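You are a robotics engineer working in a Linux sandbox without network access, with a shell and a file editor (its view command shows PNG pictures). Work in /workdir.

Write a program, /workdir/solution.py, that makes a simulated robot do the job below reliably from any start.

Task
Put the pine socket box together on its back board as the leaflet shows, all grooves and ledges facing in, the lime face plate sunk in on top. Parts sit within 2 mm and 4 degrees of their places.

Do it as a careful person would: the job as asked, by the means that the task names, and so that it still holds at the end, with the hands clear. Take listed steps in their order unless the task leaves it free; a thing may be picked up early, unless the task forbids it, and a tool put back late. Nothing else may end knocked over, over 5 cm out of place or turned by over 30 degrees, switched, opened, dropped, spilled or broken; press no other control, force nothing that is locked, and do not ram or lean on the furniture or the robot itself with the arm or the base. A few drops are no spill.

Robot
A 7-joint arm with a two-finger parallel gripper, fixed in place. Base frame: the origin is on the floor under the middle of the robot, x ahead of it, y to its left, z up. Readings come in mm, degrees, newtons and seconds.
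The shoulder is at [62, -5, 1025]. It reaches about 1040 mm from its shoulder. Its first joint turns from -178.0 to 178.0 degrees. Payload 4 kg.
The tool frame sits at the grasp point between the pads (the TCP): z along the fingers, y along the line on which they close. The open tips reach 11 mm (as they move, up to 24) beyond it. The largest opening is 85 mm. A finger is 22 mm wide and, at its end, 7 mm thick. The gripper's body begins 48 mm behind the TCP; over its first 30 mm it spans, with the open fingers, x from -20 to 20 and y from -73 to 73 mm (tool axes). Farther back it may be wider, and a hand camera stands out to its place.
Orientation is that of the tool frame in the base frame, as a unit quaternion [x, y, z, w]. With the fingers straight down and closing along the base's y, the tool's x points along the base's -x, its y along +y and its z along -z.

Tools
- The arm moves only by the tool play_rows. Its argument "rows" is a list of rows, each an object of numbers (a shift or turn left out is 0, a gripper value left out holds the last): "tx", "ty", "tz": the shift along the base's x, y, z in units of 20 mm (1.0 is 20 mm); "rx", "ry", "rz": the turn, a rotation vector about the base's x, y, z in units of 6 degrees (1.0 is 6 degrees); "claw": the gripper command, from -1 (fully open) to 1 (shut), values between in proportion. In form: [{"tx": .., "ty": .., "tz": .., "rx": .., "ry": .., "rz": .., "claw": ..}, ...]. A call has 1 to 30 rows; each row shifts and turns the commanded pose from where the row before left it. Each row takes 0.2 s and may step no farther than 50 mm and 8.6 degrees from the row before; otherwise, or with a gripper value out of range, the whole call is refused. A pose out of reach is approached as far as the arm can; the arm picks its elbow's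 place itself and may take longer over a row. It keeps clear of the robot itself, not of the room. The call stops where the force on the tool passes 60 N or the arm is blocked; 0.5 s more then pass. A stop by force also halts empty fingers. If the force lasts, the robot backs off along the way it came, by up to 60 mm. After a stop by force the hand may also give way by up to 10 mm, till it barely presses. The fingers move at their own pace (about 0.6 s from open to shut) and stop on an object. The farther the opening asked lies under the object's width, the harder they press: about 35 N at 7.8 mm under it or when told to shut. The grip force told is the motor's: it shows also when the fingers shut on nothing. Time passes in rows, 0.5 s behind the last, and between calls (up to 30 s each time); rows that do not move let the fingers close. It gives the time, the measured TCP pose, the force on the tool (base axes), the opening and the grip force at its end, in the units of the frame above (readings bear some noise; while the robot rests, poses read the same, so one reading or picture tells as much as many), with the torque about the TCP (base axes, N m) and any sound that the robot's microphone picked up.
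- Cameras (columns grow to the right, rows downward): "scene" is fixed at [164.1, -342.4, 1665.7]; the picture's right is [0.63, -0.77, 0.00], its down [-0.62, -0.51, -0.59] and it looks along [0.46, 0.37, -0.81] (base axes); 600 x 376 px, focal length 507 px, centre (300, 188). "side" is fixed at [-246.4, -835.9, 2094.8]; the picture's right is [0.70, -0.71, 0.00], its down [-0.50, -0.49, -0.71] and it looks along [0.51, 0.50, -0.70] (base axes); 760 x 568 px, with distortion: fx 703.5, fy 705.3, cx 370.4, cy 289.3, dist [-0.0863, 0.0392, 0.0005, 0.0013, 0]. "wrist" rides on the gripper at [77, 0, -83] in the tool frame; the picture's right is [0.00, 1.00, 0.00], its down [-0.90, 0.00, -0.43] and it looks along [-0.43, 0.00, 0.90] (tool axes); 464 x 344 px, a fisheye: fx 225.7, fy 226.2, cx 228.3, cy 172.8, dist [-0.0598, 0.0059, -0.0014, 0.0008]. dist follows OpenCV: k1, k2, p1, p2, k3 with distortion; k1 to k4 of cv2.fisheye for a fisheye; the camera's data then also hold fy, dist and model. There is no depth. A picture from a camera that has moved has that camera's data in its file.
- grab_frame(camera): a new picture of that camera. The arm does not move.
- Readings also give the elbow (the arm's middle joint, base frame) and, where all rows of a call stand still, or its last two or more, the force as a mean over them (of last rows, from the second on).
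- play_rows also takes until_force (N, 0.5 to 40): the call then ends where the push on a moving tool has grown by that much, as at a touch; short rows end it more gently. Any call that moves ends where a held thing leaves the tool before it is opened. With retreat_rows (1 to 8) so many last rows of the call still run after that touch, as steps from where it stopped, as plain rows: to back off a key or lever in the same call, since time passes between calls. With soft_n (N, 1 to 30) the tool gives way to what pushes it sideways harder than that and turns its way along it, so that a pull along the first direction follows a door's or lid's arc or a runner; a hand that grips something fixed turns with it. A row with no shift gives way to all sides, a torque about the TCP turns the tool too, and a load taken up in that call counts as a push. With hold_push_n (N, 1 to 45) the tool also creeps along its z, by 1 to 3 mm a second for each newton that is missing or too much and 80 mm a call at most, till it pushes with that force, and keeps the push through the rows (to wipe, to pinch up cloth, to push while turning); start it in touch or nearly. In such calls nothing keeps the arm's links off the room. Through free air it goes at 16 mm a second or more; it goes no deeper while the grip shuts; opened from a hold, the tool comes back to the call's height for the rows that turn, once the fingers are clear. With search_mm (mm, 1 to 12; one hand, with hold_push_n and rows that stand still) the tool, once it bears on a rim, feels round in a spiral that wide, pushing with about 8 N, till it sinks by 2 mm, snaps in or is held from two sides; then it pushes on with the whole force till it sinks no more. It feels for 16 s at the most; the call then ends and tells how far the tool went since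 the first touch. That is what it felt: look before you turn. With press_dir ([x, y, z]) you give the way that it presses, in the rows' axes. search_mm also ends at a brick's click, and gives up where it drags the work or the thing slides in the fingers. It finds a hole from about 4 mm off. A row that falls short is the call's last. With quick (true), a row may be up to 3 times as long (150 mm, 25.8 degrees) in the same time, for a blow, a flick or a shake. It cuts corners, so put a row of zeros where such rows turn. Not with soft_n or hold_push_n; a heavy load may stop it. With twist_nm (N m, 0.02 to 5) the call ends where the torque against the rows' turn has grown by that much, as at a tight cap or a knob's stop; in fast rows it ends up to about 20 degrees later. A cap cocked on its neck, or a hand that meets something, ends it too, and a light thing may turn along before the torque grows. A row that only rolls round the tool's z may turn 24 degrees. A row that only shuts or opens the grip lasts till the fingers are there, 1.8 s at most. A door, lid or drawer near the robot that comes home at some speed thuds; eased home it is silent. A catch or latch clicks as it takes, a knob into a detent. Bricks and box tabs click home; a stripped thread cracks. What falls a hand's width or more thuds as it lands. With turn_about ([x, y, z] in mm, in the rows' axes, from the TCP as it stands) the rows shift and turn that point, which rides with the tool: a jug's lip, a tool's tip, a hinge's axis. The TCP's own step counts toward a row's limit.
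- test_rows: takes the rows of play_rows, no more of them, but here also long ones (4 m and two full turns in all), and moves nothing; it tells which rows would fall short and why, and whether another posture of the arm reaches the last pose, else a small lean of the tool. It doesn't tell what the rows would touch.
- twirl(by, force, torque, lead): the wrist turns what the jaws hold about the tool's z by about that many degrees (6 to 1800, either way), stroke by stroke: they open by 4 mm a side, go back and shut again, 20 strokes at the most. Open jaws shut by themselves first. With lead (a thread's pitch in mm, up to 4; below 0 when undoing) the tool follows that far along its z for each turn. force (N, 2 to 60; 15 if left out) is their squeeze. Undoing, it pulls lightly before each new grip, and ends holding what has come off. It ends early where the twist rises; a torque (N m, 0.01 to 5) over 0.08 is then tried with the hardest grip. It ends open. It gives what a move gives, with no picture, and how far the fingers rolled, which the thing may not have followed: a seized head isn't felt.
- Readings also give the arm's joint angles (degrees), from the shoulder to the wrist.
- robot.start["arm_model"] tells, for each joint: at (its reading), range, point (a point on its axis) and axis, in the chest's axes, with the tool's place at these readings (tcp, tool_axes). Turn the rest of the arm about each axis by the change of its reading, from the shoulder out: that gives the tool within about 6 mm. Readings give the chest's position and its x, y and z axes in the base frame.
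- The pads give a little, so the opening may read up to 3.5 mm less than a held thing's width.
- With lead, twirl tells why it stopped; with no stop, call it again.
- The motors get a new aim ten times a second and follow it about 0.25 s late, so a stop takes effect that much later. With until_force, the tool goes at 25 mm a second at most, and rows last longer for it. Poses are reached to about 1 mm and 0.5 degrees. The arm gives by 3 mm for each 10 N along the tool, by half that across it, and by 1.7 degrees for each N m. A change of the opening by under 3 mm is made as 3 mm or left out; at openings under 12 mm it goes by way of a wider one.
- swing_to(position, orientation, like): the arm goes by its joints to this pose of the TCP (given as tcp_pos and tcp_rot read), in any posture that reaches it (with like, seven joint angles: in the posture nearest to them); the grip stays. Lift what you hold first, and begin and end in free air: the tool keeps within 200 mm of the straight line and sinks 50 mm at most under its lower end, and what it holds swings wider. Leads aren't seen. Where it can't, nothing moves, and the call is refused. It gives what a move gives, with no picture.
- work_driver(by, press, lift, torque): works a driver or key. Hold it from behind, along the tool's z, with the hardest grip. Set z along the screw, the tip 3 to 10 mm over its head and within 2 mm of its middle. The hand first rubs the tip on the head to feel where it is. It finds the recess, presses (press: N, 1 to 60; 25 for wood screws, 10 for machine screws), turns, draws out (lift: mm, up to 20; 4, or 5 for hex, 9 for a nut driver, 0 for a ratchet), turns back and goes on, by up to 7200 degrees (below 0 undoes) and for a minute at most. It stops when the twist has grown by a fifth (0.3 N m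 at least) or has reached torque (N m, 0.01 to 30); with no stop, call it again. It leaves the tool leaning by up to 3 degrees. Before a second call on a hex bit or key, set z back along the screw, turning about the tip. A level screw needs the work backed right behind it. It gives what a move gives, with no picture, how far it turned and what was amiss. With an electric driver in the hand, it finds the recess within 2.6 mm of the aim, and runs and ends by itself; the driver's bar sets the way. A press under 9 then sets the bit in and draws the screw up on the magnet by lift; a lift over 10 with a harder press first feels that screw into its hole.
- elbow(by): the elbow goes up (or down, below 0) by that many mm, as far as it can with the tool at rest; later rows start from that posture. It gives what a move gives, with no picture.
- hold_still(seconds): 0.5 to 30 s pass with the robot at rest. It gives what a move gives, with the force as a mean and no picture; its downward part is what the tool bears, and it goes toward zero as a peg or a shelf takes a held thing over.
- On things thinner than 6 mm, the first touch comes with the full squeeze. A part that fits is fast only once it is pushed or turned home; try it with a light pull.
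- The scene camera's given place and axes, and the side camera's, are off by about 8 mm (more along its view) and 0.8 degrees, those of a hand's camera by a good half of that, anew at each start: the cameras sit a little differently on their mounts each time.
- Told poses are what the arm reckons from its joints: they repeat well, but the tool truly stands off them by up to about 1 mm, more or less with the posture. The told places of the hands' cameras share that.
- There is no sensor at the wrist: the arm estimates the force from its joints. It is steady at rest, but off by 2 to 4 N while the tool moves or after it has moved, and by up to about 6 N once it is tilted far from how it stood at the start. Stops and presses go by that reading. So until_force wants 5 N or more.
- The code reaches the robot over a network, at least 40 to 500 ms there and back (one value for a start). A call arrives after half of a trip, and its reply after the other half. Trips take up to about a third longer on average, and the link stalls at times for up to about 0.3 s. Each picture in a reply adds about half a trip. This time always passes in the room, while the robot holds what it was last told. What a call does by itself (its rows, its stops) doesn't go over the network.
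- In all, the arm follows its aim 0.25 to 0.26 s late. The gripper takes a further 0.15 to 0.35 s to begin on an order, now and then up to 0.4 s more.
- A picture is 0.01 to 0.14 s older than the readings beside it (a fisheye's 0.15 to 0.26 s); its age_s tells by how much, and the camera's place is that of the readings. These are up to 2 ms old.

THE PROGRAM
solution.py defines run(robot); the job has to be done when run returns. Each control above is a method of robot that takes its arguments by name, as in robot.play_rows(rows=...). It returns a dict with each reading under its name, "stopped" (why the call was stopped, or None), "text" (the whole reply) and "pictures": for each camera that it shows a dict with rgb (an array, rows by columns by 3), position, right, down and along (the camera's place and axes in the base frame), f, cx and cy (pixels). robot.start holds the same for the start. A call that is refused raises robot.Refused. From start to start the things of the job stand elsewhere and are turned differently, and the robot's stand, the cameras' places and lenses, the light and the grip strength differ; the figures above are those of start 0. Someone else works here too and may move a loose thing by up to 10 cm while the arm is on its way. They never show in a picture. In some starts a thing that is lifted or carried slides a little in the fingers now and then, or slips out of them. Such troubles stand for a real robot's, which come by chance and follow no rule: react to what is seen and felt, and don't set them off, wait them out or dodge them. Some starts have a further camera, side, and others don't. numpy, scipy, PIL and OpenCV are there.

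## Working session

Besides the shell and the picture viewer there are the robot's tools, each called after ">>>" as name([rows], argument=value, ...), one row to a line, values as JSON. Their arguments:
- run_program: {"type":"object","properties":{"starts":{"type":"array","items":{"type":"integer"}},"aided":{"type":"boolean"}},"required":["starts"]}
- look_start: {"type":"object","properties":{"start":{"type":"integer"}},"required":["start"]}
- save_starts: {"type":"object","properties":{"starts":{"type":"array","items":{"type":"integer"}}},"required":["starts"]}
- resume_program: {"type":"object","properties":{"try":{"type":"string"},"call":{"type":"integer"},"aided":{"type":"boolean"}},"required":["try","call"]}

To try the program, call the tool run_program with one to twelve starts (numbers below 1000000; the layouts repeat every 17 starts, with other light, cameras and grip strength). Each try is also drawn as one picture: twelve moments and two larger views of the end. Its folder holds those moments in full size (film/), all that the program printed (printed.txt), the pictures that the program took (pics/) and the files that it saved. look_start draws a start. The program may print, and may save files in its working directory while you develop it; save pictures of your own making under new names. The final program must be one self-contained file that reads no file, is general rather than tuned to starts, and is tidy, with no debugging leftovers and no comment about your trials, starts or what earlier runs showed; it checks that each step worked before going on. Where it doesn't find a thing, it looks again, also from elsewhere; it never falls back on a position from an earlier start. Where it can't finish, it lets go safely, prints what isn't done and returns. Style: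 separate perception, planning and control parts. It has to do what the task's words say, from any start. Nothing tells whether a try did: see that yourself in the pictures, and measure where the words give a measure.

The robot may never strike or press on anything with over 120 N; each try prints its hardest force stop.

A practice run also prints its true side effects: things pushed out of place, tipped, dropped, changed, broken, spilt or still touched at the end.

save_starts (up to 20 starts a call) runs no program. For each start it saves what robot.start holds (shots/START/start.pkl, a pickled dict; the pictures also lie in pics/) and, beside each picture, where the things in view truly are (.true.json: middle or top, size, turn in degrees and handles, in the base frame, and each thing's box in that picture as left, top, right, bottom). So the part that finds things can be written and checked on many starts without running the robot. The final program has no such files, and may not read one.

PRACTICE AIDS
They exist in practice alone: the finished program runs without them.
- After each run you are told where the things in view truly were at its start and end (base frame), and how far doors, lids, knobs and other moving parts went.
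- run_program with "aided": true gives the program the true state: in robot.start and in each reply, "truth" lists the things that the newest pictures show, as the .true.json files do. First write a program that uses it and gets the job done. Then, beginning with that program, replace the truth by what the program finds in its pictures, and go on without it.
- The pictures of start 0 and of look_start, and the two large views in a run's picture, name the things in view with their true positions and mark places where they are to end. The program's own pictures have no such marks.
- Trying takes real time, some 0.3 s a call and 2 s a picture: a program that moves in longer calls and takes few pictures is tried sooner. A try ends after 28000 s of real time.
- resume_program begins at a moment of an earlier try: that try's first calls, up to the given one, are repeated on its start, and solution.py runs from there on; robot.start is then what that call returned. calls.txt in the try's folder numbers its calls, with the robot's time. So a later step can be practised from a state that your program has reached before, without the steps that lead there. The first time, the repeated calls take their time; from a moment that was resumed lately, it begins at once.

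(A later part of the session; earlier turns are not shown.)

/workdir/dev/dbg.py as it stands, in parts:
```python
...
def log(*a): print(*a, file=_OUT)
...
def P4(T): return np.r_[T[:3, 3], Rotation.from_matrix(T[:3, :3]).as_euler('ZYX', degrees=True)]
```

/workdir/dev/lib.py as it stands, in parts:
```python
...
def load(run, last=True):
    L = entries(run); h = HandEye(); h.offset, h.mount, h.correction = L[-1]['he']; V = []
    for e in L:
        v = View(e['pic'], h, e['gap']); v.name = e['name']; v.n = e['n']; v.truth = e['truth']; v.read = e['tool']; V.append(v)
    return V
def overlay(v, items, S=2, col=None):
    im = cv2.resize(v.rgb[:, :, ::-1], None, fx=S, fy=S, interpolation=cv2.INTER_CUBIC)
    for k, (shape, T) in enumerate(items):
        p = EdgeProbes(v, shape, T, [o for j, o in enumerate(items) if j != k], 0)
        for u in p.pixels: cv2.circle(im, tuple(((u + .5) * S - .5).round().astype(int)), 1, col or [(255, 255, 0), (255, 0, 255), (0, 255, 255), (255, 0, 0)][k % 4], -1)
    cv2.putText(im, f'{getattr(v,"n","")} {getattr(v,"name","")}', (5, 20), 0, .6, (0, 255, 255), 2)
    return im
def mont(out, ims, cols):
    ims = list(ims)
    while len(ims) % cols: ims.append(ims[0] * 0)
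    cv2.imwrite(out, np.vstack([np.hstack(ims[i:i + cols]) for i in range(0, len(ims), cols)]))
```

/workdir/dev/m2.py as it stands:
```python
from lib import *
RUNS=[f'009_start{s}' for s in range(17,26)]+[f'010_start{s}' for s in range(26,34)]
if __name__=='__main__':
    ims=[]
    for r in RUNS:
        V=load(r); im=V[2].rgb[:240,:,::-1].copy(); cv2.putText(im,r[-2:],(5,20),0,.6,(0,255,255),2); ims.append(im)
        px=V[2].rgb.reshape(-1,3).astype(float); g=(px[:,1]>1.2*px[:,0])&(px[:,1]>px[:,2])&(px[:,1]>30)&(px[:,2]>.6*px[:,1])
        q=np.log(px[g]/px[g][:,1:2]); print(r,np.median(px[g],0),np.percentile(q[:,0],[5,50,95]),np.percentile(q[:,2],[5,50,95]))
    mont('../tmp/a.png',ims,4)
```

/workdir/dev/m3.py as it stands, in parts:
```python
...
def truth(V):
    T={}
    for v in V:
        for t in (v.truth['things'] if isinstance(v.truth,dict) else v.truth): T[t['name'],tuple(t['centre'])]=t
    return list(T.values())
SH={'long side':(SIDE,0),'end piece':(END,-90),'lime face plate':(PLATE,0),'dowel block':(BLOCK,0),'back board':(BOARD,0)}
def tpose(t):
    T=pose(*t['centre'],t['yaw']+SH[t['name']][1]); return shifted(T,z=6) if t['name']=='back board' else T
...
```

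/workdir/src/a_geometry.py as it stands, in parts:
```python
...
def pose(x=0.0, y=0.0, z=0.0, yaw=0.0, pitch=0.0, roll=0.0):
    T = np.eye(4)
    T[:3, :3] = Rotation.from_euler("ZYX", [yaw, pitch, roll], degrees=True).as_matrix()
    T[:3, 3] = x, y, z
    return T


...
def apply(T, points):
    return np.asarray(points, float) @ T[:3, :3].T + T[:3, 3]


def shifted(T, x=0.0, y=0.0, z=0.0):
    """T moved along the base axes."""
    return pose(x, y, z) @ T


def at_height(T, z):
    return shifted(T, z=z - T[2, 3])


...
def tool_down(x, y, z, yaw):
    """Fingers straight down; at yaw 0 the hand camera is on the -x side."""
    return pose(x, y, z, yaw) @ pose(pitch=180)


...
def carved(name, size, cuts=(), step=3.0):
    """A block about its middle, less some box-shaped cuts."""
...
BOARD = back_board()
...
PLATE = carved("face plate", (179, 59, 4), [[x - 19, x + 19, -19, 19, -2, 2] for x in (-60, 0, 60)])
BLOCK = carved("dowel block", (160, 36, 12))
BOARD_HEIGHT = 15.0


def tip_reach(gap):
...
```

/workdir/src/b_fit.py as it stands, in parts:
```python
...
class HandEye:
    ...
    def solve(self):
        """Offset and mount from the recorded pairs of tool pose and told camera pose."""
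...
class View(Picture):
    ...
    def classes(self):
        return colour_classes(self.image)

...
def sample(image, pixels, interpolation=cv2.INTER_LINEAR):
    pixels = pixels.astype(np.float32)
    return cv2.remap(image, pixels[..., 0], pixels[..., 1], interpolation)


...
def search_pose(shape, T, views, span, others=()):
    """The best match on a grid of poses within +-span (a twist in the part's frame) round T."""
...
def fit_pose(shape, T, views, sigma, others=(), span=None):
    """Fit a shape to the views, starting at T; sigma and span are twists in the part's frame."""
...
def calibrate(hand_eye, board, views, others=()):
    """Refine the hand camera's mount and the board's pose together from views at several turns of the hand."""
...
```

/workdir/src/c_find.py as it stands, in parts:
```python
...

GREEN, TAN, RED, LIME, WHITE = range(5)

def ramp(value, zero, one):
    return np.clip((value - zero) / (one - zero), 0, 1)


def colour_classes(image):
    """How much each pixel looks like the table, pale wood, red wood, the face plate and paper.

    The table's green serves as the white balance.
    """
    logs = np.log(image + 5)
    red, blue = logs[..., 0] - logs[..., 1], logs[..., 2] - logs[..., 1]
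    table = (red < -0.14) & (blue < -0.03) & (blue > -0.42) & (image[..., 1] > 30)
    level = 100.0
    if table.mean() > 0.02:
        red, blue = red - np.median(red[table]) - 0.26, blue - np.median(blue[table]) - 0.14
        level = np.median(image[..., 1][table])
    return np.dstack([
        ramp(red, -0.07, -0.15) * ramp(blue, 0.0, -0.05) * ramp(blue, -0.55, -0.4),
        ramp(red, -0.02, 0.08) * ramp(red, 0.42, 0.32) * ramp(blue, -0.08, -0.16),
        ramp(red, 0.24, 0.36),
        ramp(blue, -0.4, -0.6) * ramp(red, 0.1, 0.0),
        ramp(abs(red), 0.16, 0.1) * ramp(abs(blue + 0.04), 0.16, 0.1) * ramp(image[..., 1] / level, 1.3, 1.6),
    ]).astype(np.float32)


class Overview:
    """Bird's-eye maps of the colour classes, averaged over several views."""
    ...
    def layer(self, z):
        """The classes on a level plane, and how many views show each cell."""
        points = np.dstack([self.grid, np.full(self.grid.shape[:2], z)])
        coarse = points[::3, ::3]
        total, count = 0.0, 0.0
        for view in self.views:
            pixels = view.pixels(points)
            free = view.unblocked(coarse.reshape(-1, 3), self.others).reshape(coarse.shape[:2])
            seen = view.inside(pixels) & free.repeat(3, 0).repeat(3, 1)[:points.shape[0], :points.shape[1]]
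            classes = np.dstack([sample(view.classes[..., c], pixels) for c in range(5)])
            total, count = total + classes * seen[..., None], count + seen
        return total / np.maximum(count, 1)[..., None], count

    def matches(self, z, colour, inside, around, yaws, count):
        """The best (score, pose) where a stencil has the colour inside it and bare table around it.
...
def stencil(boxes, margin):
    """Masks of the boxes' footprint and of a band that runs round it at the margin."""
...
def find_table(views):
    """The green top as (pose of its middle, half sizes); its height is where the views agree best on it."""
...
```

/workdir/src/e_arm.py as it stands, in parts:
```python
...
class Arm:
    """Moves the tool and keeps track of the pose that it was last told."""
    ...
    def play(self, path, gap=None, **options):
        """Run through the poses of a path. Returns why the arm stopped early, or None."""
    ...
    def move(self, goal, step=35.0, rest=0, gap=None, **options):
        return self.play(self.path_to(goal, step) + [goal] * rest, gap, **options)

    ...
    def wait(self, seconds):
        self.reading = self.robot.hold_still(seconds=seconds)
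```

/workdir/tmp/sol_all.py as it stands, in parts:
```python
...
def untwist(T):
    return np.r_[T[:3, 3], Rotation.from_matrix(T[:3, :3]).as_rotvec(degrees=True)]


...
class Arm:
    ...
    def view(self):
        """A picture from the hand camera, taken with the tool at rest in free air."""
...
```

View /workdir/tmp/a.png

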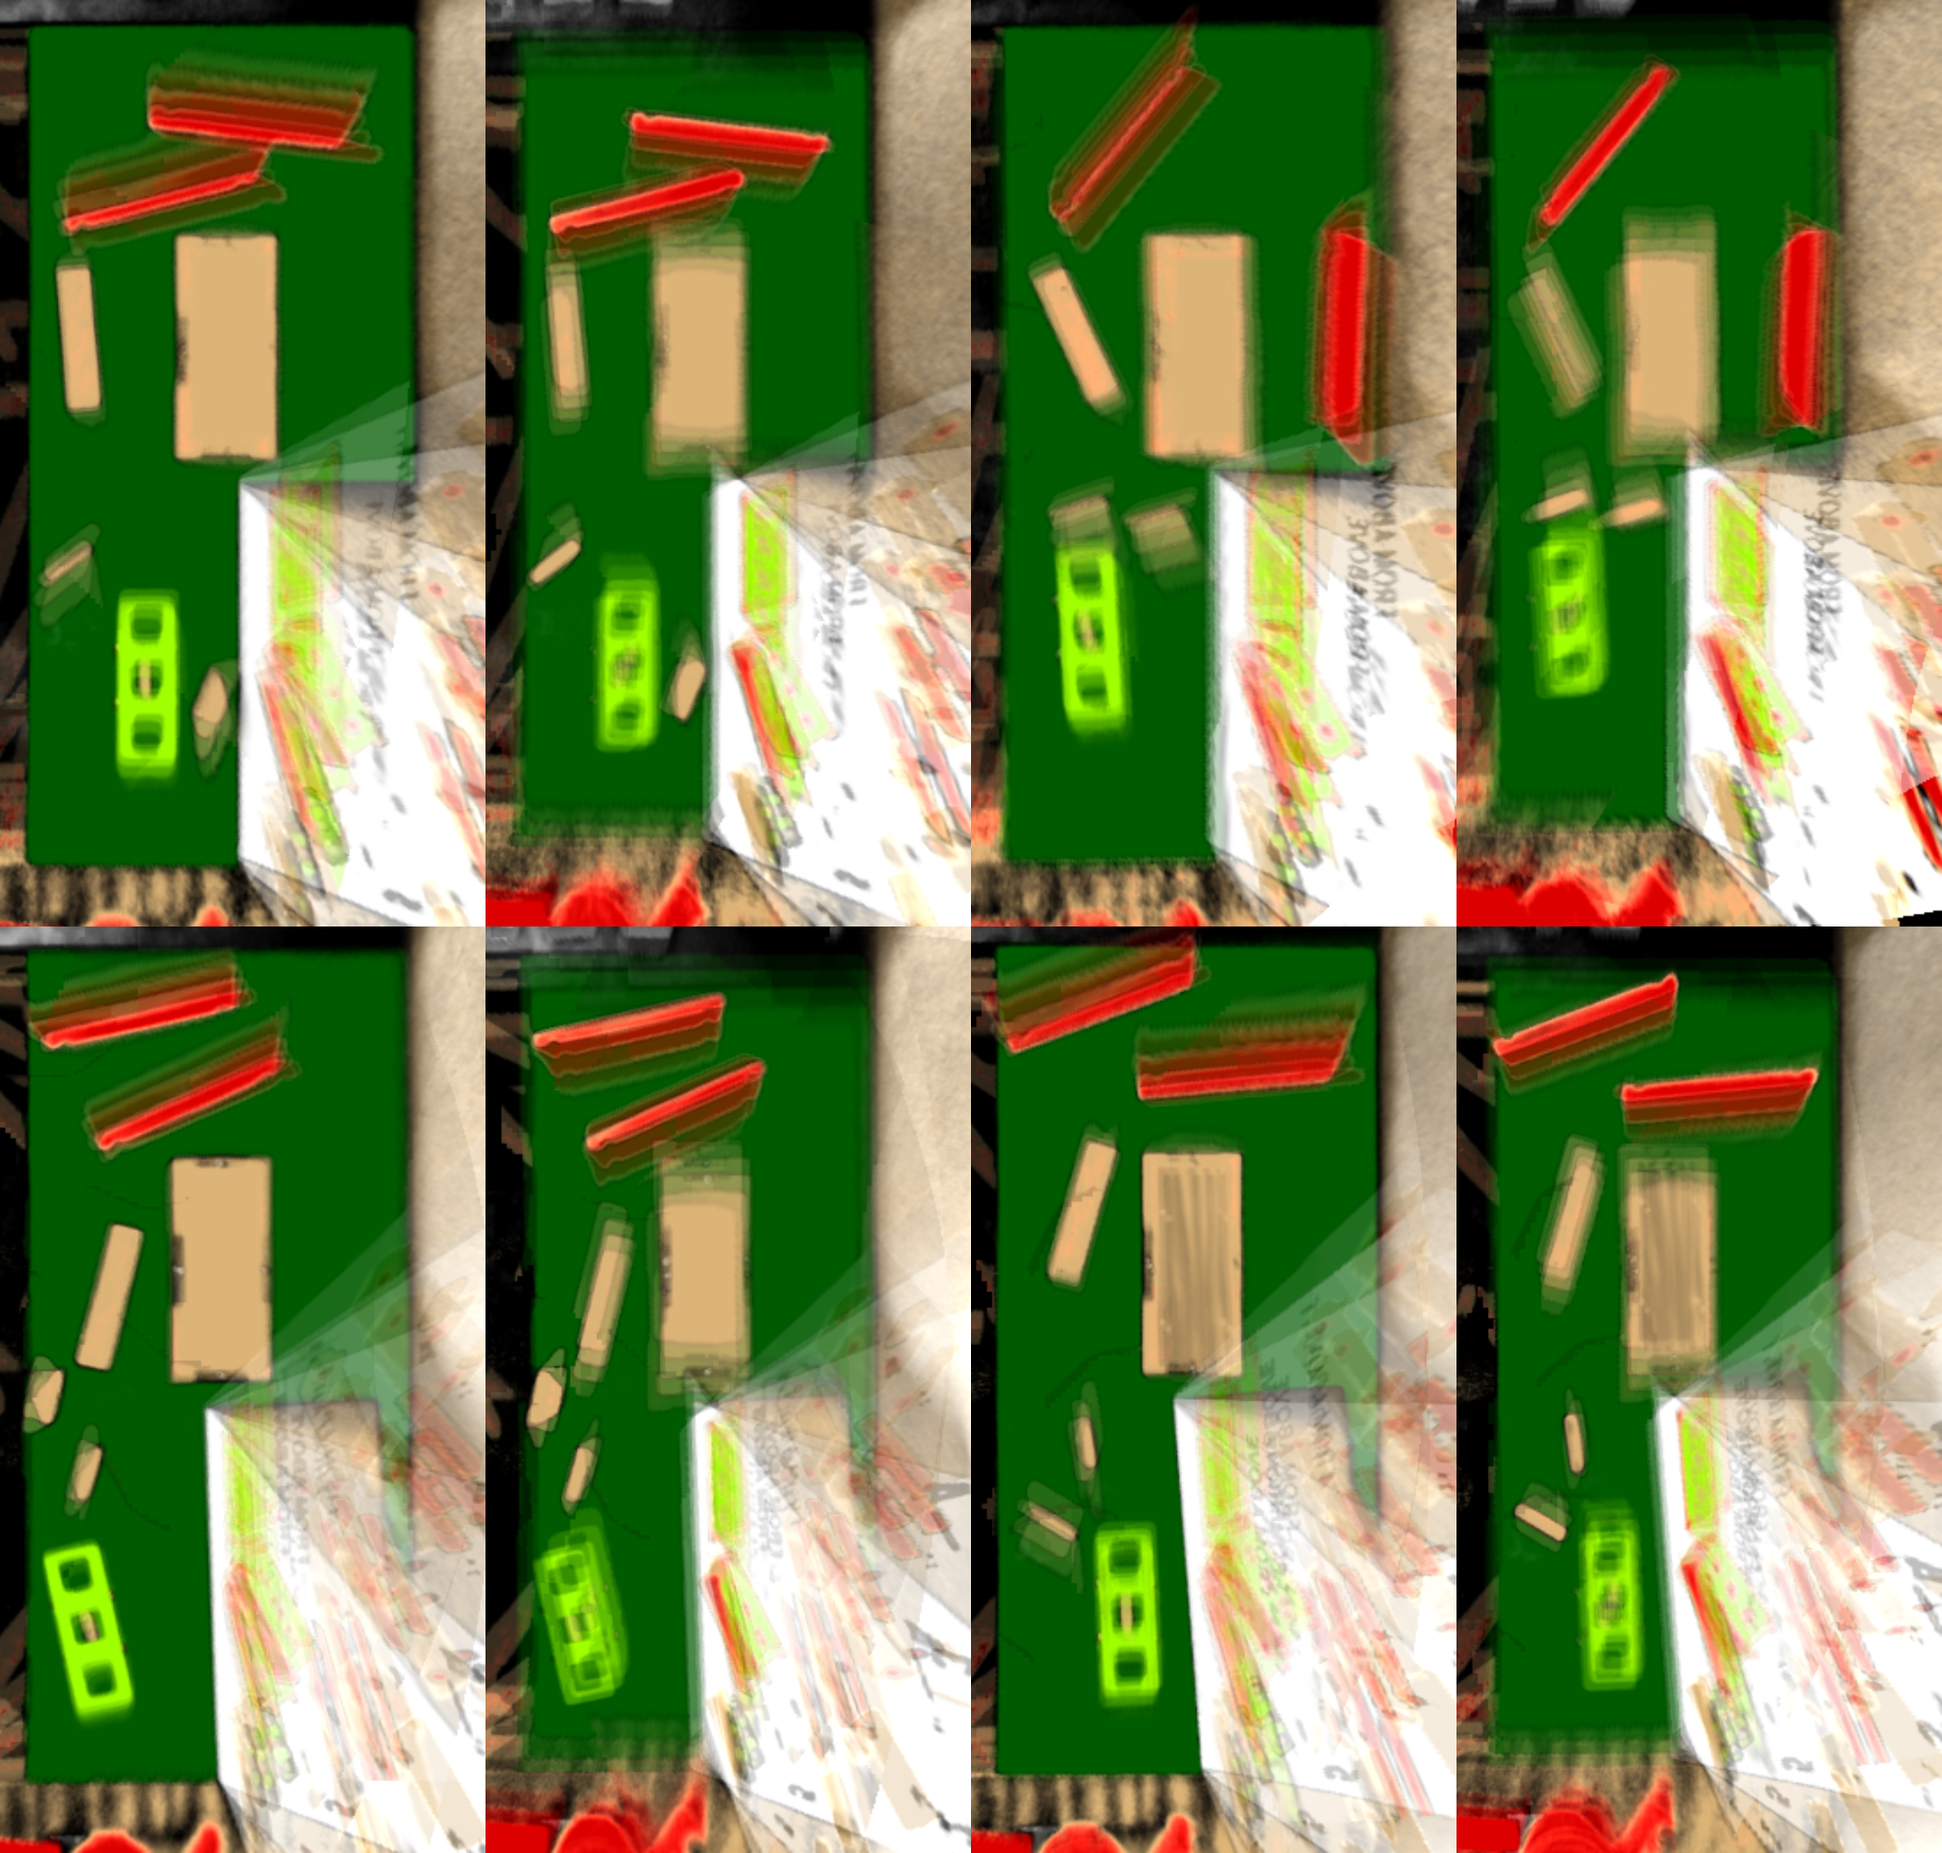

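```bash
cd /workdir; python - <<'E'
s=open('src/a_geometry.py').read()
s=s.replace('''BLOCK = carved("dowel block", (160, 36, 12))
''','''BLOCK = carved("dowel block", (160, 36, 12))
JIG = carved("jig", (248, 108, 12))
LEAFLET = carved("leaflet", (420, 2, 282), step=8.0)
''')
open('src/a_geometry.py','w').write(s)
s=open('src/c_find.py').read()
s=s.replace("GREEN, TAN, RED, LIME, WHITE = range(5)","GREEN, TAN, RED, LIME, WHITE, ANY = range(6)")
s=s.replace('''    return np.dstack([
        ramp(red, -0.07, -0.15) * ramp(blue, 0.0, -0.05) * ramp(blue, -0.55, -0.4),
''','''    green = ramp(red, -0.07, -0.15) * ramp(blue, 0.0, -0.05) * ramp(blue, -0.55, -0.4)
    return np.dstack([
        green,
''').replace('''1.3, 1.6),
''','''1.3, 1.6),
        1 - green,
''')
s=s.replace("classes = np.dstack([sample(view.classes[..., c], pixels) for c in range(5)])","classes = sample(view.classes, pixels)")
s+='''

def find_board(overview, z):
    """The board in its jig, on a table of about that height."""
    score, T = overview.matches(z, ANY, *stencil(JIG.boxes, 5), range(0, 180, 2), 1)[0]
    T = search_pose(BOARD, shifted(T, z=5), overview.views, (8, 8, 14, 0, 0, 2))
    fit = fit_pose(BOARD, T, overview.views, (5, 5, 8, 0.05, 0.05, 3))
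    return fit, score


def find_leaflet(overview, z):
    """The poses of the leaflet's two boards, from the foot of its white face."""
    x, y = np.meshgrid(np.arange(-230, 231), np.arange(-20, 21))
    paper = (abs(x) < 208) & (y > 2) & (y < 14)
    table = (abs(x) < 225) & (y < -4) & (y > -14) | (abs(x) > 216) & (abs(y) < 10)
    score, foot = overview.matches(z, WHITE, paper, table, range(0, 360, 2), 1)[0]
    return foot, score


def find_part(overview, shape, colour, z, others, count=4):
    found = []
    step = 2 if shape.size[0] > 100 else 5
    for score, T in overview.matches(z + shape.high[2] - 1, colour, *stencil(shape.boxes, 2.5), range(0, 180, step), count):
        T = at_height(T, z)
        fit = fit_pose(shape, T, overview.views, (5, 5, 0.5, 0.05, 0.05, 5), others, span=(6, 6, 0, 0, 0, step + 1))
        found.append((score, fit))
    return found
'''
open('src/c_find.py','w').write(s)
E
cat > dev/m5.py <<'E'
from m3 import *
import time
from multiprocessing import Pool
cv2.setNumThreads(1)
def one(r):
    V=load(r); TT=truth(V); t0=time.time(); b=[tpose(t) for t in TT if t['name']=='back board'][0]; out=[]
    h=V[0].hand_eye; h.pairs=[(v.read,v.told) for v in V[:10]]; h.solve()
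    T,half=find_table(V[:5]); c=apply(T,[[sx*half[0],sy*half[1],0] for sx in(1,-1) for sy in (1,-1)]); lo,hi=c.min(0)[:2]-30,c.max(0)[:2]+30
    o=Overview(V[:10],lo,hi); f,s=find_board(o,T[2,3]); out.append(f'{r} z{T[2,3]} board {s:.2f} {f.support:.2f} {P4(inv(b)@f.pose)[:4]}')
    h.pairs=[(v.read,v.told) for v in V]; g=calibrate(h,f.pose,V[10:]); g=calibrate(h,g.pose,V[10:]); z=g.pose[2,3]-15; out[-1]+=f' {g.support:.2f} {P4(inv(b)@g.pose)[:4]}'
    foot,s=find_leaflet(o,z); lt=[t for t in TT if 'leaflet' in t['name']]
    if lt: out[-1]+=f" leaf {s:.2f} {P4(inv(pose(*lt[0]['centre'],lt[0]['yaw']))@foot)[[0,1,3]]}"
    lf=[(LEAFLET,foot@pose(roll=-20)@pose(z=141))]
    o=Overview(V,lo,hi,others=lf)
    for name,col,dz,n in(('long side',RED,20,2),('end piece',TAN,20,2),('lime face plate',LIME,14,1),('dowel block',TAN,6,1)):
        line='   '+name[:5]
        for s,f in find_part(o,SH[name][0],col,z+dz,lf,n+2):
            d=min(norm((tpose(t)-f.pose)[:2,3]) for t in TT if t['name']==name); line+=f' ({s:.2f} {f.support:.2f} d{d:.0f})'
        out.append(line)
    return out[0]+' %.0fs\n'%(time.time()-t0)+''.join(out[1:])
with Pool(2) as p:
    for o in p.imap(one,RUNS): print(o)
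E
cd dev; OMP_NUM_THREADS=1 python m5.py
```

```text
009_start17 z750.0 board 0.99 0.67 [  -2.58    1.44    3.31 -179.86] 0.92 [  -0.39    0.08   -0.21 -179.89] leaf 0.90 [ -0.79 -95.11  -0.  ] 29s
   long  (0.41 0.71 d1) (0.39 0.59 d39) (0.37 0.70 d1) (0.37 0.53 d61)   end p (0.74 0.57 d1) (0.49 0.41 d16) (0.49 0.51 d4) (0.44 0.43 d20)   lime  (0.77 0.87 d1) (0.54 0.58 d59) (0.53 0.62 d61)   dowel (0.85 0.79 d1) (0.65 0.64 d25) (0.63 0.61 d32)
009_start18 z745.0 board 0.98 0.73 [  3.5    8.82  -5.03 179.81] 0.93 [ -0.4   -0.14  -0.08 179.91] leaf 0.92 [ -1. -95.  -0.] 29s
   long  (0.52 0.76 d0) (0.45 0.62 d38) (0.45 0.62 d32) (0.39 0.61 d24)   end p (0.51 0.64 d2) (0.46 0.46 d88) (0.44 0.51 d7) (0.43 0.84 d2)   lime  (0.71 0.86 d2) (0.47 0.57 d62) (0.45 0.59 d58)   dowel (0.87 0.79 d1) (0.64 0.59 d28) (0.63 0.64 d24)
009_start19 z750.0 board 0.96 0.53 [  4.54  -2.4   -0.28 179.8 ] 0.95 [ -0.39   0.12  -0.37 179.94] leaf 0.89 [ -1. -93.  -0.] 28s
   long  (0.56 0.68 d1) (0.50 0.55 d40) (0.49 0.61 d25) (0.42 0.47 d76)   end p (0.77 0.82 d1) (0.52 0.55 d15) (0.51 0.52 d2) (0.48 0.56 d18)   lime  (0.79 0.89 d1) (0.52 0.59 d61) (0.48 0.61 d59)   dowel (0.87 0.84 d0) (0.66 0.66 d29) (0.65 0.59 d28)
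009_start20 z750.0 board 0.99 0.81 [  0.44   1.51   1.48 179.97] 0.94 [ -0.54   0.03  -0.26 179.9 ] leaf 0.89 [  3.56 -93.98  -0.  ] 29s
   long  (0.55 0.66 d24) (0.53 0.62 d2) (0.49 0.51 d36) (0.48 0.59 d58)   end p (0.78 0.84 d1) (0.70 0.82 d1) (0.51 0.57 d22) (0.47 0.62 d18)   lime  (0.70 0.86 d2) (0.51 0.63 d62) (0.50 0.60 d59)   dowel (0.86 0.82 d1) (0.65 0.61 d30) (0.65 0.67 d26)
009_start21 z740.0 board 0.98 0.65 [   0.04    0.62   -5.09 -179.77] 0.89 [  -1.37   -2.63    0.25 -179.92] leaf 0.94 [ -5.5  -98.65   1.  ] 30s
   long  (0.54 0.67 d4) (0.50 0.57 d4) (0.49 0.55 d38) (0.47 0.51 d36)   end p (0.77 0.57 d3) (0.75 0.61 d3) (0.54 0.43 d18) (0.53 0.46 d19)   lime  (0.80 0.79 d4) (0.55 0.59 d62) (0.55 0.57 d59)   dowel (0.87 0.83 d3) (0.66 0.71 d24) (0.65 0.66 d27)
009_start22 z745.0 board 0.98 0.65 [ -3.49   1.21  -1.8  179.97] 0.95 [  -1.46    0.57   -0.64 -179.81] leaf 0.92 [  4.33 -93.33  -0.  ] 30s
   long  (0.47 0.66 d2) (0.46 0.65 d2) (0.44 0.56 d33) (0.44 0.53 d38)   end p (0.79 0.78 d1) (0.78 0.63 d2) (0.58 0.55 d14) (0.52 0.78 d1)   lime  (0.80 0.88 d3) (0.55 0.57 d58) (0.55 0.59 d63)   dowel (0.88 0.84 d2) (0.65 0.63 d28) (0.64 0.65 d31)
009_start23 z740.0 board 0.98 0.71 [  2.14  -2.65  -6.33 179.5 ] 0.95 [   0.2     0.05   -0.51 -179.98] leaf 0.96 [ -5.61 -91.92  -1.  ] 30s
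   long  (0.46 0.61 d2) (0.44 0.52 d32) (0.43 0.54 d37) (0.38 0.45 d74)   end p (0.81 0.80 d1) (0.81 0.70 d1) (0.58 0.47 d22) (0.52 0.48 d20)   lime  (0.74 0.88 d1) (0.53 0.58 d60) (0.51 0.60 d60)   dowel (0.88 0.82 d1) (0.66 0.63 d24) (0.65 0.68 d24)
009_start24 z750.0 board 0.97 0.64 [  4.56  -4.55   5.54 179.99] 0.96 [  -1.35    0.77   -0.27 -179.86] leaf 0.96 [ -5.75 -93.26   0.  ] 30s
   long  (0.52 0.59 d3) (0.46 0.50 d34) (0.46 0.51 d37) (0.42 0.64 d2)   end p (0.76 0.81 d1) (0.76 0.84 d1) (0.53 0.53 d22) (0.50 0.70 d3)   lime  (0.85 0.90 d2) (0.56 0.61 d62) (0.56 0.59 d59)   dowel (0.87 0.82 d1) (0.66 0.59 d31) (0.64 0.64 d31)
009_start25 z750.0 board 0.98 0.95 [  0.85   0.41  -1.   180.  ] 0.95 [  0.58  -1.03  -0.88 179.91] leaf 0.94 [  1. -95.  -0.] 30s
   long  (0.53 0.85 d1) (0.47 0.69 d40) (0.47 0.63 d1) (0.46 0.69 d34)   end p (0.75 0.67 d1) (0.48 0.40 d22) (0.46 0.36 d22) (0.46 0.68 d1)   lime  (0.85 0.90 d1) (0.56 0.61 d59) (0.56 0.60 d61)   dowel (0.88 0.84 d1) (0.66 0.69 d23) (0.66 0.68 d23)
010_start26 z750.0 board 0.97 0.63 [  2.38   0.87  -0.65 179.98] 0.95 [  -0.33    0.34   -0.14 -179.93] leaf 0.96 [ -4.49 -92.91  -0.  ] 32s
   long  (0.50 0.82 d1) (0.45 0.67 d29) (0.45 0.61 d40) (0.44 0.63 d1)   end p (0.75 0.85 d1) (0.68 0.69 d1) (0.51 0.41 d19) (0.49 0.48 d18)   lime  (0.76 0.90 d2) (0.52 0.64 d62) (0.49 0.65 d58)   dowel (0.88 0.84 d1) (0.67 0.60 d27) (0.65 0.68 d33)
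010_start27 z750.0 board 0.89 0.51 [  -3.88    2.03    2.66 -178.97] 0.94 [  0.08  -0.62  -1.02 179.84] leaf 0.90 [ -5.64 -93.92  -1.  ] 27s
   long  (0.52 0.57 d1) (0.47 0.50 d33) (0.47 0.49 d43) (0.40 0.66 d1)   end p (0.69 0.78 d1) (0.68 0.80 d1) (0.46 0.57 d20) (0.45 0.56 d18)   lime  (0.76 0.83 d1) (0.54 0.60 d61) (0.47 0.62 d59)   dowel (0.88 0.82 d1) (0.67 0.63 d31) (0.65 0.63 d32)
010_start28 z745.0 board 0.97 0.55 [ -1.46   2.71  -5.27 179.58] 0.93 [   0.68   -0.05   -0.4  -179.94] leaf 0.90 [  8.38 -96.77   0.  ] 27s
   long  (0.46 0.71 d0) (0.43 0.51 d39) (0.40 0.53 d38) (0.38 0.66 d1)   end p (0.72 0.60 d0) (0.49 0.44 d10) (0.48 0.45 d11) (0.43 0.41 d6)   lime  (0.83 0.89 d0) (0.54 0.55 d60) (0.53 0.61 d60)   dowel (0.86 0.76 d0) (0.65 0.56 d29) (0.63 0.60 d27)
010_start29 z745.0 board 0.99 0.84 [  -0.88   -4.22   -0.21 -179.9 ] 0.95 [   0.22   -0.09   -0.12 -179.93] leaf 0.91 [  6.29 -95.05  -0.  ] 26s
   long  (0.49 0.71 d0) (0.45 0.63 d37) (0.44 0.62 d33) (0.41 0.63 d2)   end p (0.77 0.83 d0) (0.76 0.89 d1) (0.53 0.60 d18) (0.50 0.62 d17)   lime  (0.81 0.91 d1) (0.54 0.64 d61) (0.54 0.65 d59)   dowel (0.86 0.82 d1) (0.64 0.68 d28) (0.60 0.66 d35)
010_start30 z755.0 board 0.97 0.74 [  -3.03   -3.14    2.49 -179.64] 0.95 [  0.23  -0.    -0.67 179.87] leaf 0.91 [  6.71 -92.45   1.  ] 27s
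   long  (0.48 0.78 d1) (0.44 0.62 d28) (0.39 0.50 d74) (0.36 0.56 d29)   end p (0.77 0.79 d1) (0.75 0.61 d1) (0.52 0.53 d20) (0.51 0.55 d18)   lime  (0.82 0.86 d1) (0.55 0.58 d60) (0.55 0.61 d60)   dowel (0.86 0.84 d0) (0.66 0.65 d28) (0.65 0.64 d31)
010_start31 z745.0 board 0.96 0.57 [ -4.81   0.85  -2.15 179.81] 0.94 [  0.28   0.57   0.02 179.84] leaf 0.94 [  1.   -94.33  -0.  ] 26s
   long  (0.46 0.56 d1) (0.42 0.48 d39) (0.39 0.54 d24) (0.35 0.40 d80)   end p (0.73 0.80 d2) (0.72 0.59 d1) (0.53 0.57 d16) (0.47 0.41 d13)   lime  (0.78 0.89 d2) (0.55 0.58 d60) (0.55 0.62 d61)   dowel (0.86 0.78 d0) (0.66 0.61 d30) (0.64 0.60 d26)
010_start32 z750.0 board 0.99 0.91 [ -0.41  -5.19   2.35 179.94] 0.94 [  0.5   -0.68   0.02 179.84] leaf 0.93 [  5.7  -95.84  -0.  ] 27s
   long  (0.45 0.59 d2) (0.42 0.49 d40) (0.37 0.44 d75) (0.35 0.53 d34)   end p (0.76 0.67 d0) (0.64 0.59 d1) (0.48 0.41 d22) (0.46 0.49 d22)   lime  (0.70 0.86 d0) (0.49 0.56 d60) (0.44 0.57 d60)   dowel (0.88 0.84 d1) (0.66 0.63 d28) (0.66 0.66 d26)
010_start33 z740.0 board 0.97 0.81 [ -0.76   3.97  -2.8  180.  ] 0.94 [  -0.97    0.52   -0.33 -179.96] leaf 0.94 [ -0.72 -95.83  -0.  ] 25s
   long  (0.51 0.78 d2) (0.46 0.62 d33) (0.43 0.61 d34) (0.42 0.53 d69)   end p (0.81 0.77 d2) (0.80 0.82 d1) (0.56 0.56 d18) (0.53 0.49 d20)   lime  (0.75 0.88 d2) (0.54 0.58 d58) (0.53 0.60 d62)   dowel (0.87 0.80 d1) (0.65 0.63 d28) (0.62 0.65 d29)
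```

```bash
cd /workdir/dev; cat > m6.py <<'E'
from m3 import *
for r in ('009_start21','009_start22','009_start24'):
    V=load(r); TT=truth(V); b=[tpose(t) for t in TT if t['name']=='back board'][0]
    h=V[0].hand_eye; h.pairs=[(v.read,v.told) for v in V]; g=calibrate(h,b,V[10:]); g=calibrate(h,g.pose,V[10:]); print(P4(g.pose),g.support,untwist(h.correction),h.offset[:3,3],h.mount[:3,3])
    for v in V[10:]:
        f=fit_pose(BOARD,g.pose,[v],(3,3,3,.5,.5,1)); print(' ',P4(inv(g.pose)@f.pose),'%.2f'%f.support,untwist(inv(v.read)@v.tool))
    if r[-1]=='1': mont('../tmp/a.png',[overlay(v,[(BOARD,g.pose)],1.4) for v in V[10:]],3)
E
python m6.py
```

```text
[667.37  26.37 755.25 -89.92  -0.1   -0.13] 0.8937470411930183 [-0.85  5.01 -4.46 -0.06 -0.15 -0.05] [-0.59 -1.7   0.  ] [ 76.78   0.1  -82.87]
  [-0.01  0.12 -0.42 -0.14 -0.13  0.01] 0.97 [-0.06 -0.16  0.29 -0.14  0.02 -0.04]
  [-0.13 -0.04  0.1  -0.01 -0.06  0.24] 0.97 [-0.18 -0.08 -0.2  -0.1   0.   -0.03]
  [-1.88  0.25 -0.54  0.26  0.22 -0.31] 0.97 [-0.09  0.36 -0.11 -0.    0.01 -0.05]
  [-0.01 -0.07 -0.16  0.15 -0.01  0.24] 0.95 [-0.24  0.12  0.11  0.04 -0.01 -0.05]
  [-0.02 -0.03  0.34 -0.02 -0.02 -0.07] 0.99 [ 0.16 -0.35  0.41 -0.03  0.03  0.1 ]
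  [ 0.04  0.15  0.01 -0.06 -0.03 -0.08] 0.98 [ 0.2   0.16  0.06  0.    0.01 -0.04]
[720.57 -23.54 754.36 -89.81  -0.07   0.18] 0.9480832616123841 [ 2.47  1.12 -0.67  0.17  0.09 -0.34] [ 0.59 -1.91  0.  ] [ 76.77   0.01 -82.82]
  [ 0.05  0.11 -0.15 -0.03  0.1   0.01] 0.97 [ 0.05  0.    0.03  0.01 -0.01 -0.04]
  [-0.14 -0.16 -0.22  0.02 -0.06  0.16] 0.97 [-0.28  0.05  0.04 -0.05  0.03  0.02]
  [ 0.12  0.    0.35 -0.12 -0.14 -0.17] 0.95 [ 0.01 -0.18 -0.17 -0.03  0.02 -0.  ]
  [ 0.06 -0.03 -0.06  0.14 -0.08  0.27] 0.97 [-0.06 -0.15 -0.08  0.08  0.04  0.04]
  [ 0.13  0.04 -0.    0.    0.03 -0.04] 0.97 [ 0.02  0.01 -0.01  0.05 -0.03  0.04]
  [-0.2  -0.06 -0.09 -0.01  0.12 -0.04] 0.98 [ 0.31 -0.12  0.05 -0.01 -0.05 -0.06]
[670.78 -73.66 754.75 -89.87  -0.08   0.18] 0.9571428812928712 [-5.74 -4.38  3.15  0.12 -0.1  -0.18] [ 0.7  -1.31  0.  ] [ 76.8    0.08 -82.85]
  [ 0.12  0.1  -0.31  0.01  0.18 -0.18] 0.97 [ 0.15 -0.25  0.18 -0.01  0.08 -0.1 ]
  [ 0.02 -0.04  0.04  0.01  0.06  0.25] 0.97 [0.03 0.09 0.08 0.01 0.08 0.05]
  [-0.03  0.02  0.22  0.05 -0.08 -0.28] 0.96 [ 0.    0.39  0.01  0.01 -0.02 -0.08]
  [ 0.02 -0.05 -0.09  0.08 -0.02  0.27] 0.96 [ 0.03 -0.31  0.05 -0.03 -0.01 -0.  ]
  [ 0.08 -0.04  0.03 -0.1   0.05  0.01] 0.97 [ 0.3  -0.18 -0.04  0.1  -0.06  0.04]
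  [-0.05  0.03  0.1  -0.04  0.03 -0.07] 0.98 [-0.07  0.01 -0.24  0.05  0.06  0.04]
```

View /workdir/tmp/a.png

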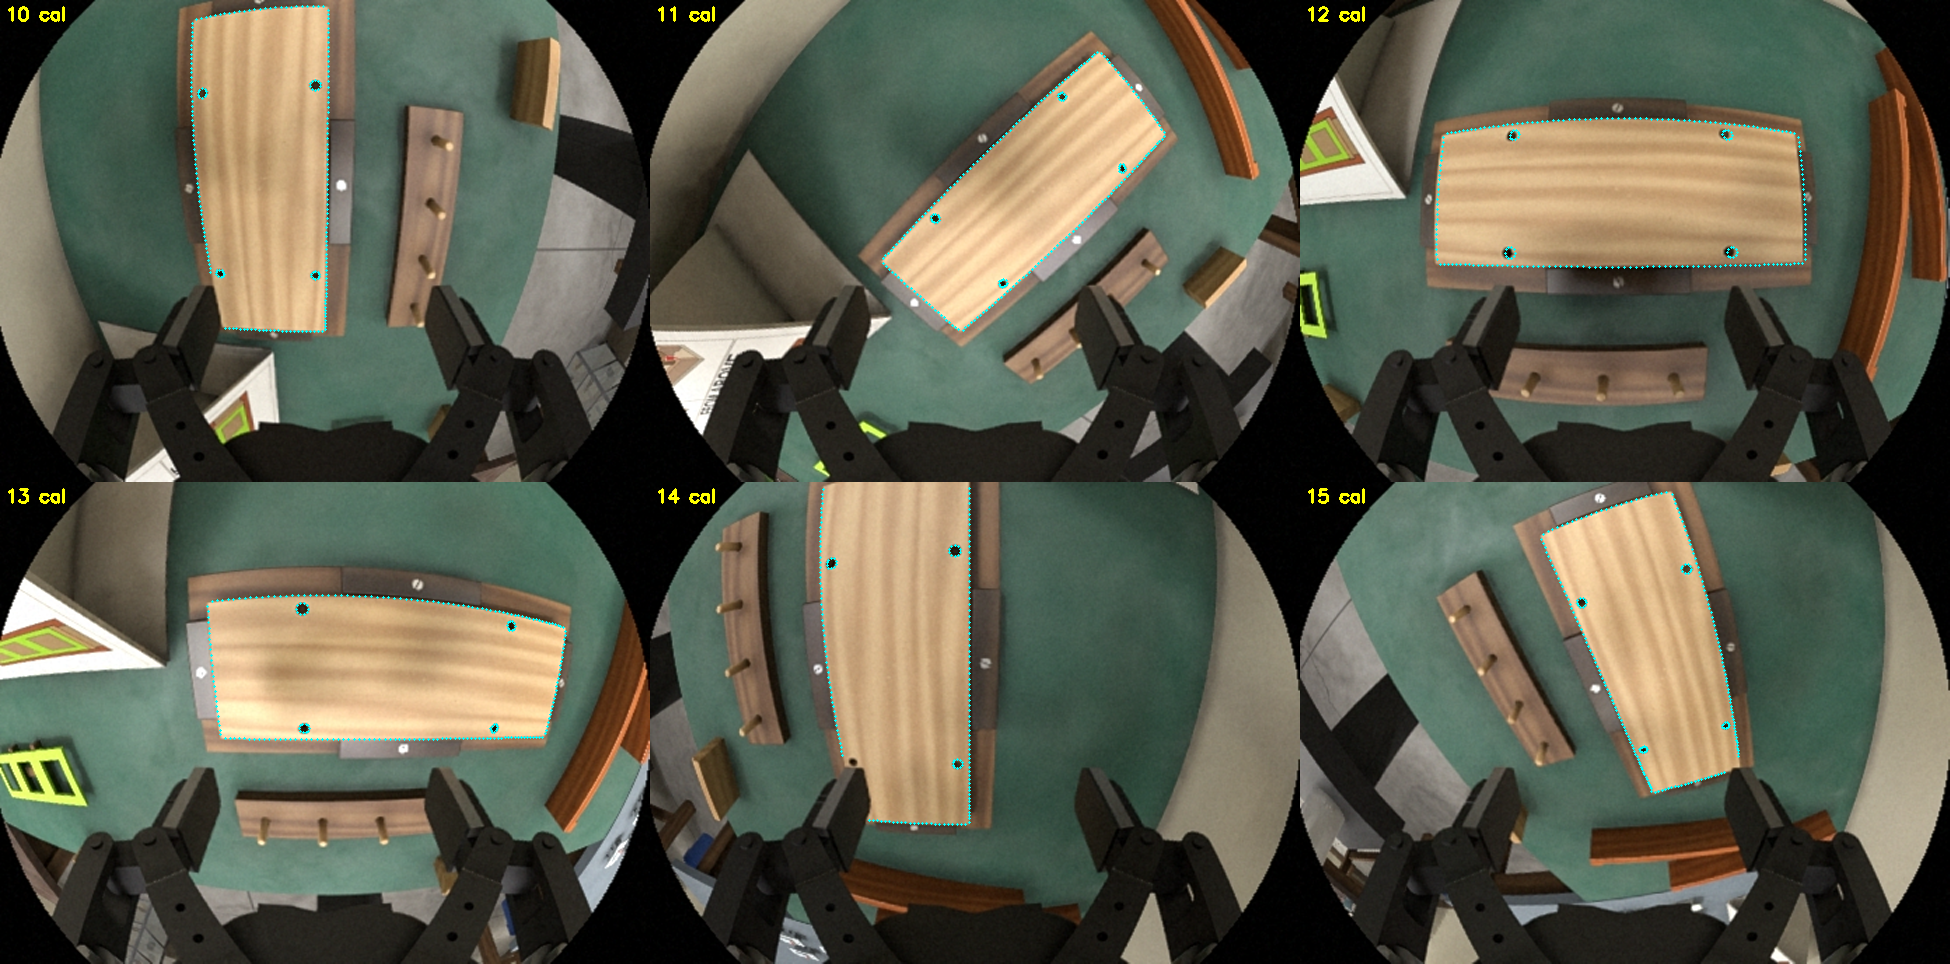

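```bash
cd /workdir; cat > dev/e8.py <<'E'
def run(robot):
    a = Arm(robot)
    a.move(at_height(a.aim, 1060)); a.move(tool_down(500, 0, 1060, 180))
    for k, G in enumerate([tool_down(600, 0, 860, 180), tool_down(600, -100, 860, 180), tool_down(600, 0, 860, 250), tool_down(600, 0, 830, 250), tool_down(600, 1, 830, 250), tool_down(600, 1, 870, 120), tool_down(650, -150, 870, 120), tool_down(651, -150, 870, 120)]):
        a.move(G); E = [(a.tool - a.aim)[:3, 3]]; t = [a.reading['time_s']]
        for j in range(9):
            if k % 2: a.wait(0.5)
            else: a.play([a.aim])
            E.append((a.tool - a.aim)[:3, 3]); t.append(a.reading['time_s'])
        E = np.array(E); log(k, 'dt %.2f' % (t[2] - t[1]), 'x', E[:, 0].round(1), 'y', E[:, 1].round(1), 'z', E[:, 2].round(1))
E
cat src/a_geometry.py src/b_fit.py src/e_arm.py dev/dbg.py dev/e8.py > solution.py
```

```text
(no output)
```

>>> run_program(starts=[21,24])

```text
start 21: the program ran to its end; ended at 114 s after 82 calls; force stops 0; side effects: none; picture: runs/011_start21/film.png
truly, at the start (base frame, mm): dowel middle [564.0, 114.0, 759.0], turned -90.0 degrees; dowel middle [564.0, 74.0, 759.0], turned -90.0 degrees; dowel middle [565.0, 34.0, 759.0], turned -90.0 degrees; dowel middle [565.0, -6.0, 759.0], turned -90.0 degrees; long side middle [654.0, -169.0, 760.0], turned -15.0 degrees; end piece middle [494.0, -58.0, 760.0], turned -7.0 degrees; long side middle [719.0, -243.0, 760.0], turned 2.0 degrees; end piece middle [489.0, 304.0, 760.0], turned -1.0 degrees; lime face plate middle [579.0, 376.0, 754.0], turned -84.0 degrees; dowel block middle [564.0, 54.0, 746.0], turned -90.0 degrees; back board middle [670.0, 25.0, 749.0], turned -90.0 degrees
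truly, at the end (base frame, mm): dowel middle [564.0, 114.0, 759.0], turned -90.0 degrees; dowel middle [564.0, 74.0, 759.0], turned -90.0 degrees; dowel middle [565.0, 34.0, 759.0], turned -90.0 degrees; dowel middle [565.0, -6.0, 759.0], turned -90.0 degrees; long side middle [654.0, -169.0, 760.0], turned -15.0 degrees; end piece middle [494.0, -58.0, 760.0], turned -7.0 degrees; long side middle [719.0, -243.0, 760.0], turned 2.0 degrees; end piece middle [489.0, 304.0, 760.0], turned -1.0 degrees; lime face plate middle [579.0, 376.0, 754.0], turned -84.0 degrees; back board middle [670.0, 25.0, 749.0], turned -90.0 degrees; dowel block middle [564.0, 54.0, 746.0], turned -90.0 degrees; clip-in blank middle [600.0, -402.0, 748.0], turned -86.0 degrees; clip-in switch middle [505.0, -402.0, 750.0], turned -93.0 degrees; clip-in switch middle [600.0, -467.0, 750.0], turned -90.0 degrees; clip-in switch middle [410.0, -402.0, 750.0], turned -85.0 degrees; clip-in switch middle [505.0, -467.0, 750.0], turned -96.0 degrees

start 24: the program ran to its end; ended at 94 s after 82 calls; force stops 0; side effects: none; picture: runs/011_start24/film.png
truly, at the start (base frame, mm): long side middle [679.0, -279.0, 760.0], turned -14.0 degrees; end piece middle [617.0, 192.0, 760.0], turned -171.0 degrees; long side middle [580.0, -377.0, 760.0], turned -3.0 degrees; end piece middle [587.0, 64.0, 760.0], turned 147.0 degrees; lime face plate middle [523.0, 260.0, 754.0], turned -78.0 degrees; dowel block middle [531.0, -77.0, 746.0], turned -60.0 degrees; back board middle [670.0, -75.0, 749.0], turned -90.0 degrees
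truly, at the end (base frame, mm): dowel middle [501.0, -25.0, 759.0], turned -60.0 degrees; dowel middle [521.0, -60.0, 759.0], turned -60.0 degrees; dowel middle [541.0, -94.0, 759.0], turned -60.0 degrees; dowel middle [561.0, -129.0, 759.0], turned -60.0 degrees; long side middle [679.0, -279.0, 760.0], turned -14.0 degrees; end piece middle [617.0, 192.0, 760.0], turned -171.0 degrees; long side middle [580.0, -377.0, 760.0], turned -3.0 degrees; end piece middle [587.0, 64.0, 760.0], turned 147.0 degrees; lime face plate middle [523.0, 260.0, 754.0], turned -78.0 degrees; back board middle [670.0, -75.0, 749.0], turned -90.0 degrees; dowel block middle [531.0, -77.0, 746.0], turned -60.0 degrees; clip-in blank middle [600.0, -502.0, 748.0], turned -86.0 degrees; clip-in switch middle [505.0, -502.0, 750.0], turned -93.0 degrees; clip-in switch middle [600.0, -567.0, 750.0], turned -90.0 degrees; clip-in switch middle [410.0, -502.0, 750.0], turned -85.0 degrees; socket box leaflet middle [769.0, 275.0, 873.0], turned -92.0 degrees
```

```bash
cd /workdir; cat runs/011_*/log.txt | tr -s ' '
```

```text
0 dt 1.10 x [-0.2 -0.6 -0.6 -0.6 -0.6 -0.6 -0.6 -0.6 -0.6 -0.6] y [-0.3 -0.4 -0.4 -0.4 -0.4 -0.4 -0.4 -0.4 -0.4 -0.4] z [0. 0. 0. 0. 0. 0. 0. 0. 0. 0.]
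1 dt 1.40 x [-0.6 -0.6 -0.6 -0.6 -0.6 -0.6 -0.6 -0.6 -0.6 -0.6] y [ 0.3 -0.7 -0.7 -0.7 -0.7 -0.7 -0.7 -0.7 -0.7 -0.7] z [ 0. -0.1 -0.1 -0.1 -0.1 -0.1 -0.1 -0.1 -0.1 -0.1]
2 dt 1.10 x [-0.7 -0.5 -0.5 -0.5 -0.5 -0.5 -0.5 -0.5 -0.5 -0.5] y [ 0. -0.3 -0.4 -0.4 -0.4 -0.4 -0.3 -0.3 -0.4 -0.3] z [-0.1 -0.1 -0.1 -0.1 -0.1 -0.1 -0.1 -0.1 -0.1 -0.1]
3 dt 1.40 x [-0.8 -0.8 -0.8 -0.8 -0.8 -0.8 -0.8 -0.8 -0.8 -0.8] y [ 0.5 -0. -0. -0. -0. -0. -0. -0. -0. -0. ] z [-1. -0.2 -0.3 -0.2 -0.2 -0.2 -0.2 -0.2 -0.2 -0.2]
4 dt 1.10 x [-0.8 -0.8 -0.8 -0.8 -0.8 -0.8 -0.8 -0.8 -0.8 -0.8] y [-1. -1. -1. -1. -1. -1. -1. -1. -1. -1.] z [-0.2 -0.2 -0.2 -0.2 -0.2 -0.2 -0.2 -0.2 -0.2 -0.2]
5 dt 1.40 x [-0.2 -0.2 -0.2 -0.2 -0.2 -0.2 -0.2 -0.2 -0.2 -0.2] y [-0.6 -0.5 -0.5 -0.5 -0.5 -0.5 -0.5 -0.5 -0.5 -0.5] z [1. 0.8 0.8 0.8 0.8 0.8 0.8 0.8 0.8 0.8]
6 dt 1.20 x [-0.6 -0.8 -0.8 -0.8 -0.8 -0.8 -0.8 -0.8 -0.8 -0.8] y [-0.2 -0.3 -0.2 -0.2 -0.3 -0.2 -0.2 -0.2 -0.2 -0.2] z [-0.1 0.3 0.2 0.2 0.2 0.2 0.2 0.2 0.2 0.2]
7 dt 1.40 x [-0.2 -0.3 -0.3 -0.3 -0.3 -0.3 -0.3 -0.3 -0.3 -0.3] y [-0.7 -0.8 -0.8 -0.8 -0.8 -0.8 -0.8 -0.8 -0.8 -0.8] z [0.2 0.3 0.3 0.3 0.3 0.3 0.3 0.3 0.3 0.3]
0 dt 0.90 x [ 0.2 -0.3 -0.3 -0.3 -0.3 -0.3 -0.3 -0.3 -0.3 -0.3] y [-1.2 -1.3 -1.3 -1.3 -1.3 -1.3 -1.3 -1.3 -1.3 -1.3] z [-1.1 -0.7 -0.6 -0.7 -0.7 -0.7 -0.7 -0.7 -0.7 -0.7]
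1 dt 1.20 x [0.2 0. 0. 0. 0. 0. 0. 0. 0. 0. ] y [-0.8 -0.8 -0.8 -0.8 -0.8 -0.8 -0.8 -0.8 -0.8 -0.8] z [ 0.3 -0.1 -0.1 -0.1 -0.1 -0.1 -0.1 -0.1 -0.1 -0.1]
2 dt 0.90 x [-0.6 -0.5 -0.4 -0.4 -0.4 -0.4 -0.4 -0.4 -0.4 -0.4] y [-0.8 -0.8 -0.8 -0.8 -0.8 -0.8 -0.8 -0.8 -0.8 -0.8] z [-1. -0.6 -0.5 -0.5 -0.5 -0.5 -0.5 -0.5 -0.5 -0.5]
3 dt 1.10 x [-0.2 -0.7 -0.6 -0.5 -0.6 -0.5 -0.6 -0.6 -0.5 -0.6] y [-0.8 -1.1 -1. -1. -1. -1. -1. -1. -1. -1. ] z [ 0.2 -0.2 -0.5 -0.5 -0.5 -0.5 -0.5 -0.5 -0.5 -0.5]
4 dt 0.80 x [-0.3 -0.2 -0.2 -0.2 -0.2 -0.2 -0.2 -0.2 -0.2 -0.2] y [-0.3 -0.5 -0.5 -0.5 -0.5 -0.6 -0.6 -0.5 -0.5 -0.5] z [-0.5 -0.2 -0.3 -0.3 -0.3 -0.3 -0.3 -0.3 -0.3 -0.3]
5 dt 1.10 x [-0.5 -0.5 -0.5 -0.5 -0.5 -0.5 -0.5 -0.5 -0.5 -0.5] y [-0.3 -0.6 -0.6 -0.6 -0.6 -0.6 -0.6 -0.7 -0.6 -0.6] z [1.1 0.9 0.9 0.9 0.9 0.9 0.9 0.9 0.9 0.9]
6 dt 0.90 x [-0.3 -0.4 -0.5 -0.5 -0.5 -0.5 -0.5 -0.5 -0.5 -0.5] y [-0.8 -0.8 -0.8 -0.8 -0.8 -0.8 -0.8 -0.8 -0.8 -0.8] z [0.5 0.6 0.6 0.5 0.6 0.6 0.6 0.6 0.6 0.6]
7 dt 1.20 x [ 0. -0.1 -0.1 -0.1 -0.1 -0.1 -0.1 -0.2 -0.1 -0.1] y [-0.9 -0.9 -0.9 -0.9 -0.9 -0.9 -0.9 -0.9 -0.9 -0.9] z [0.8 0.7 0.7 0.7 0.7 0.7 0.7 0.7 0.7 0.7]
```

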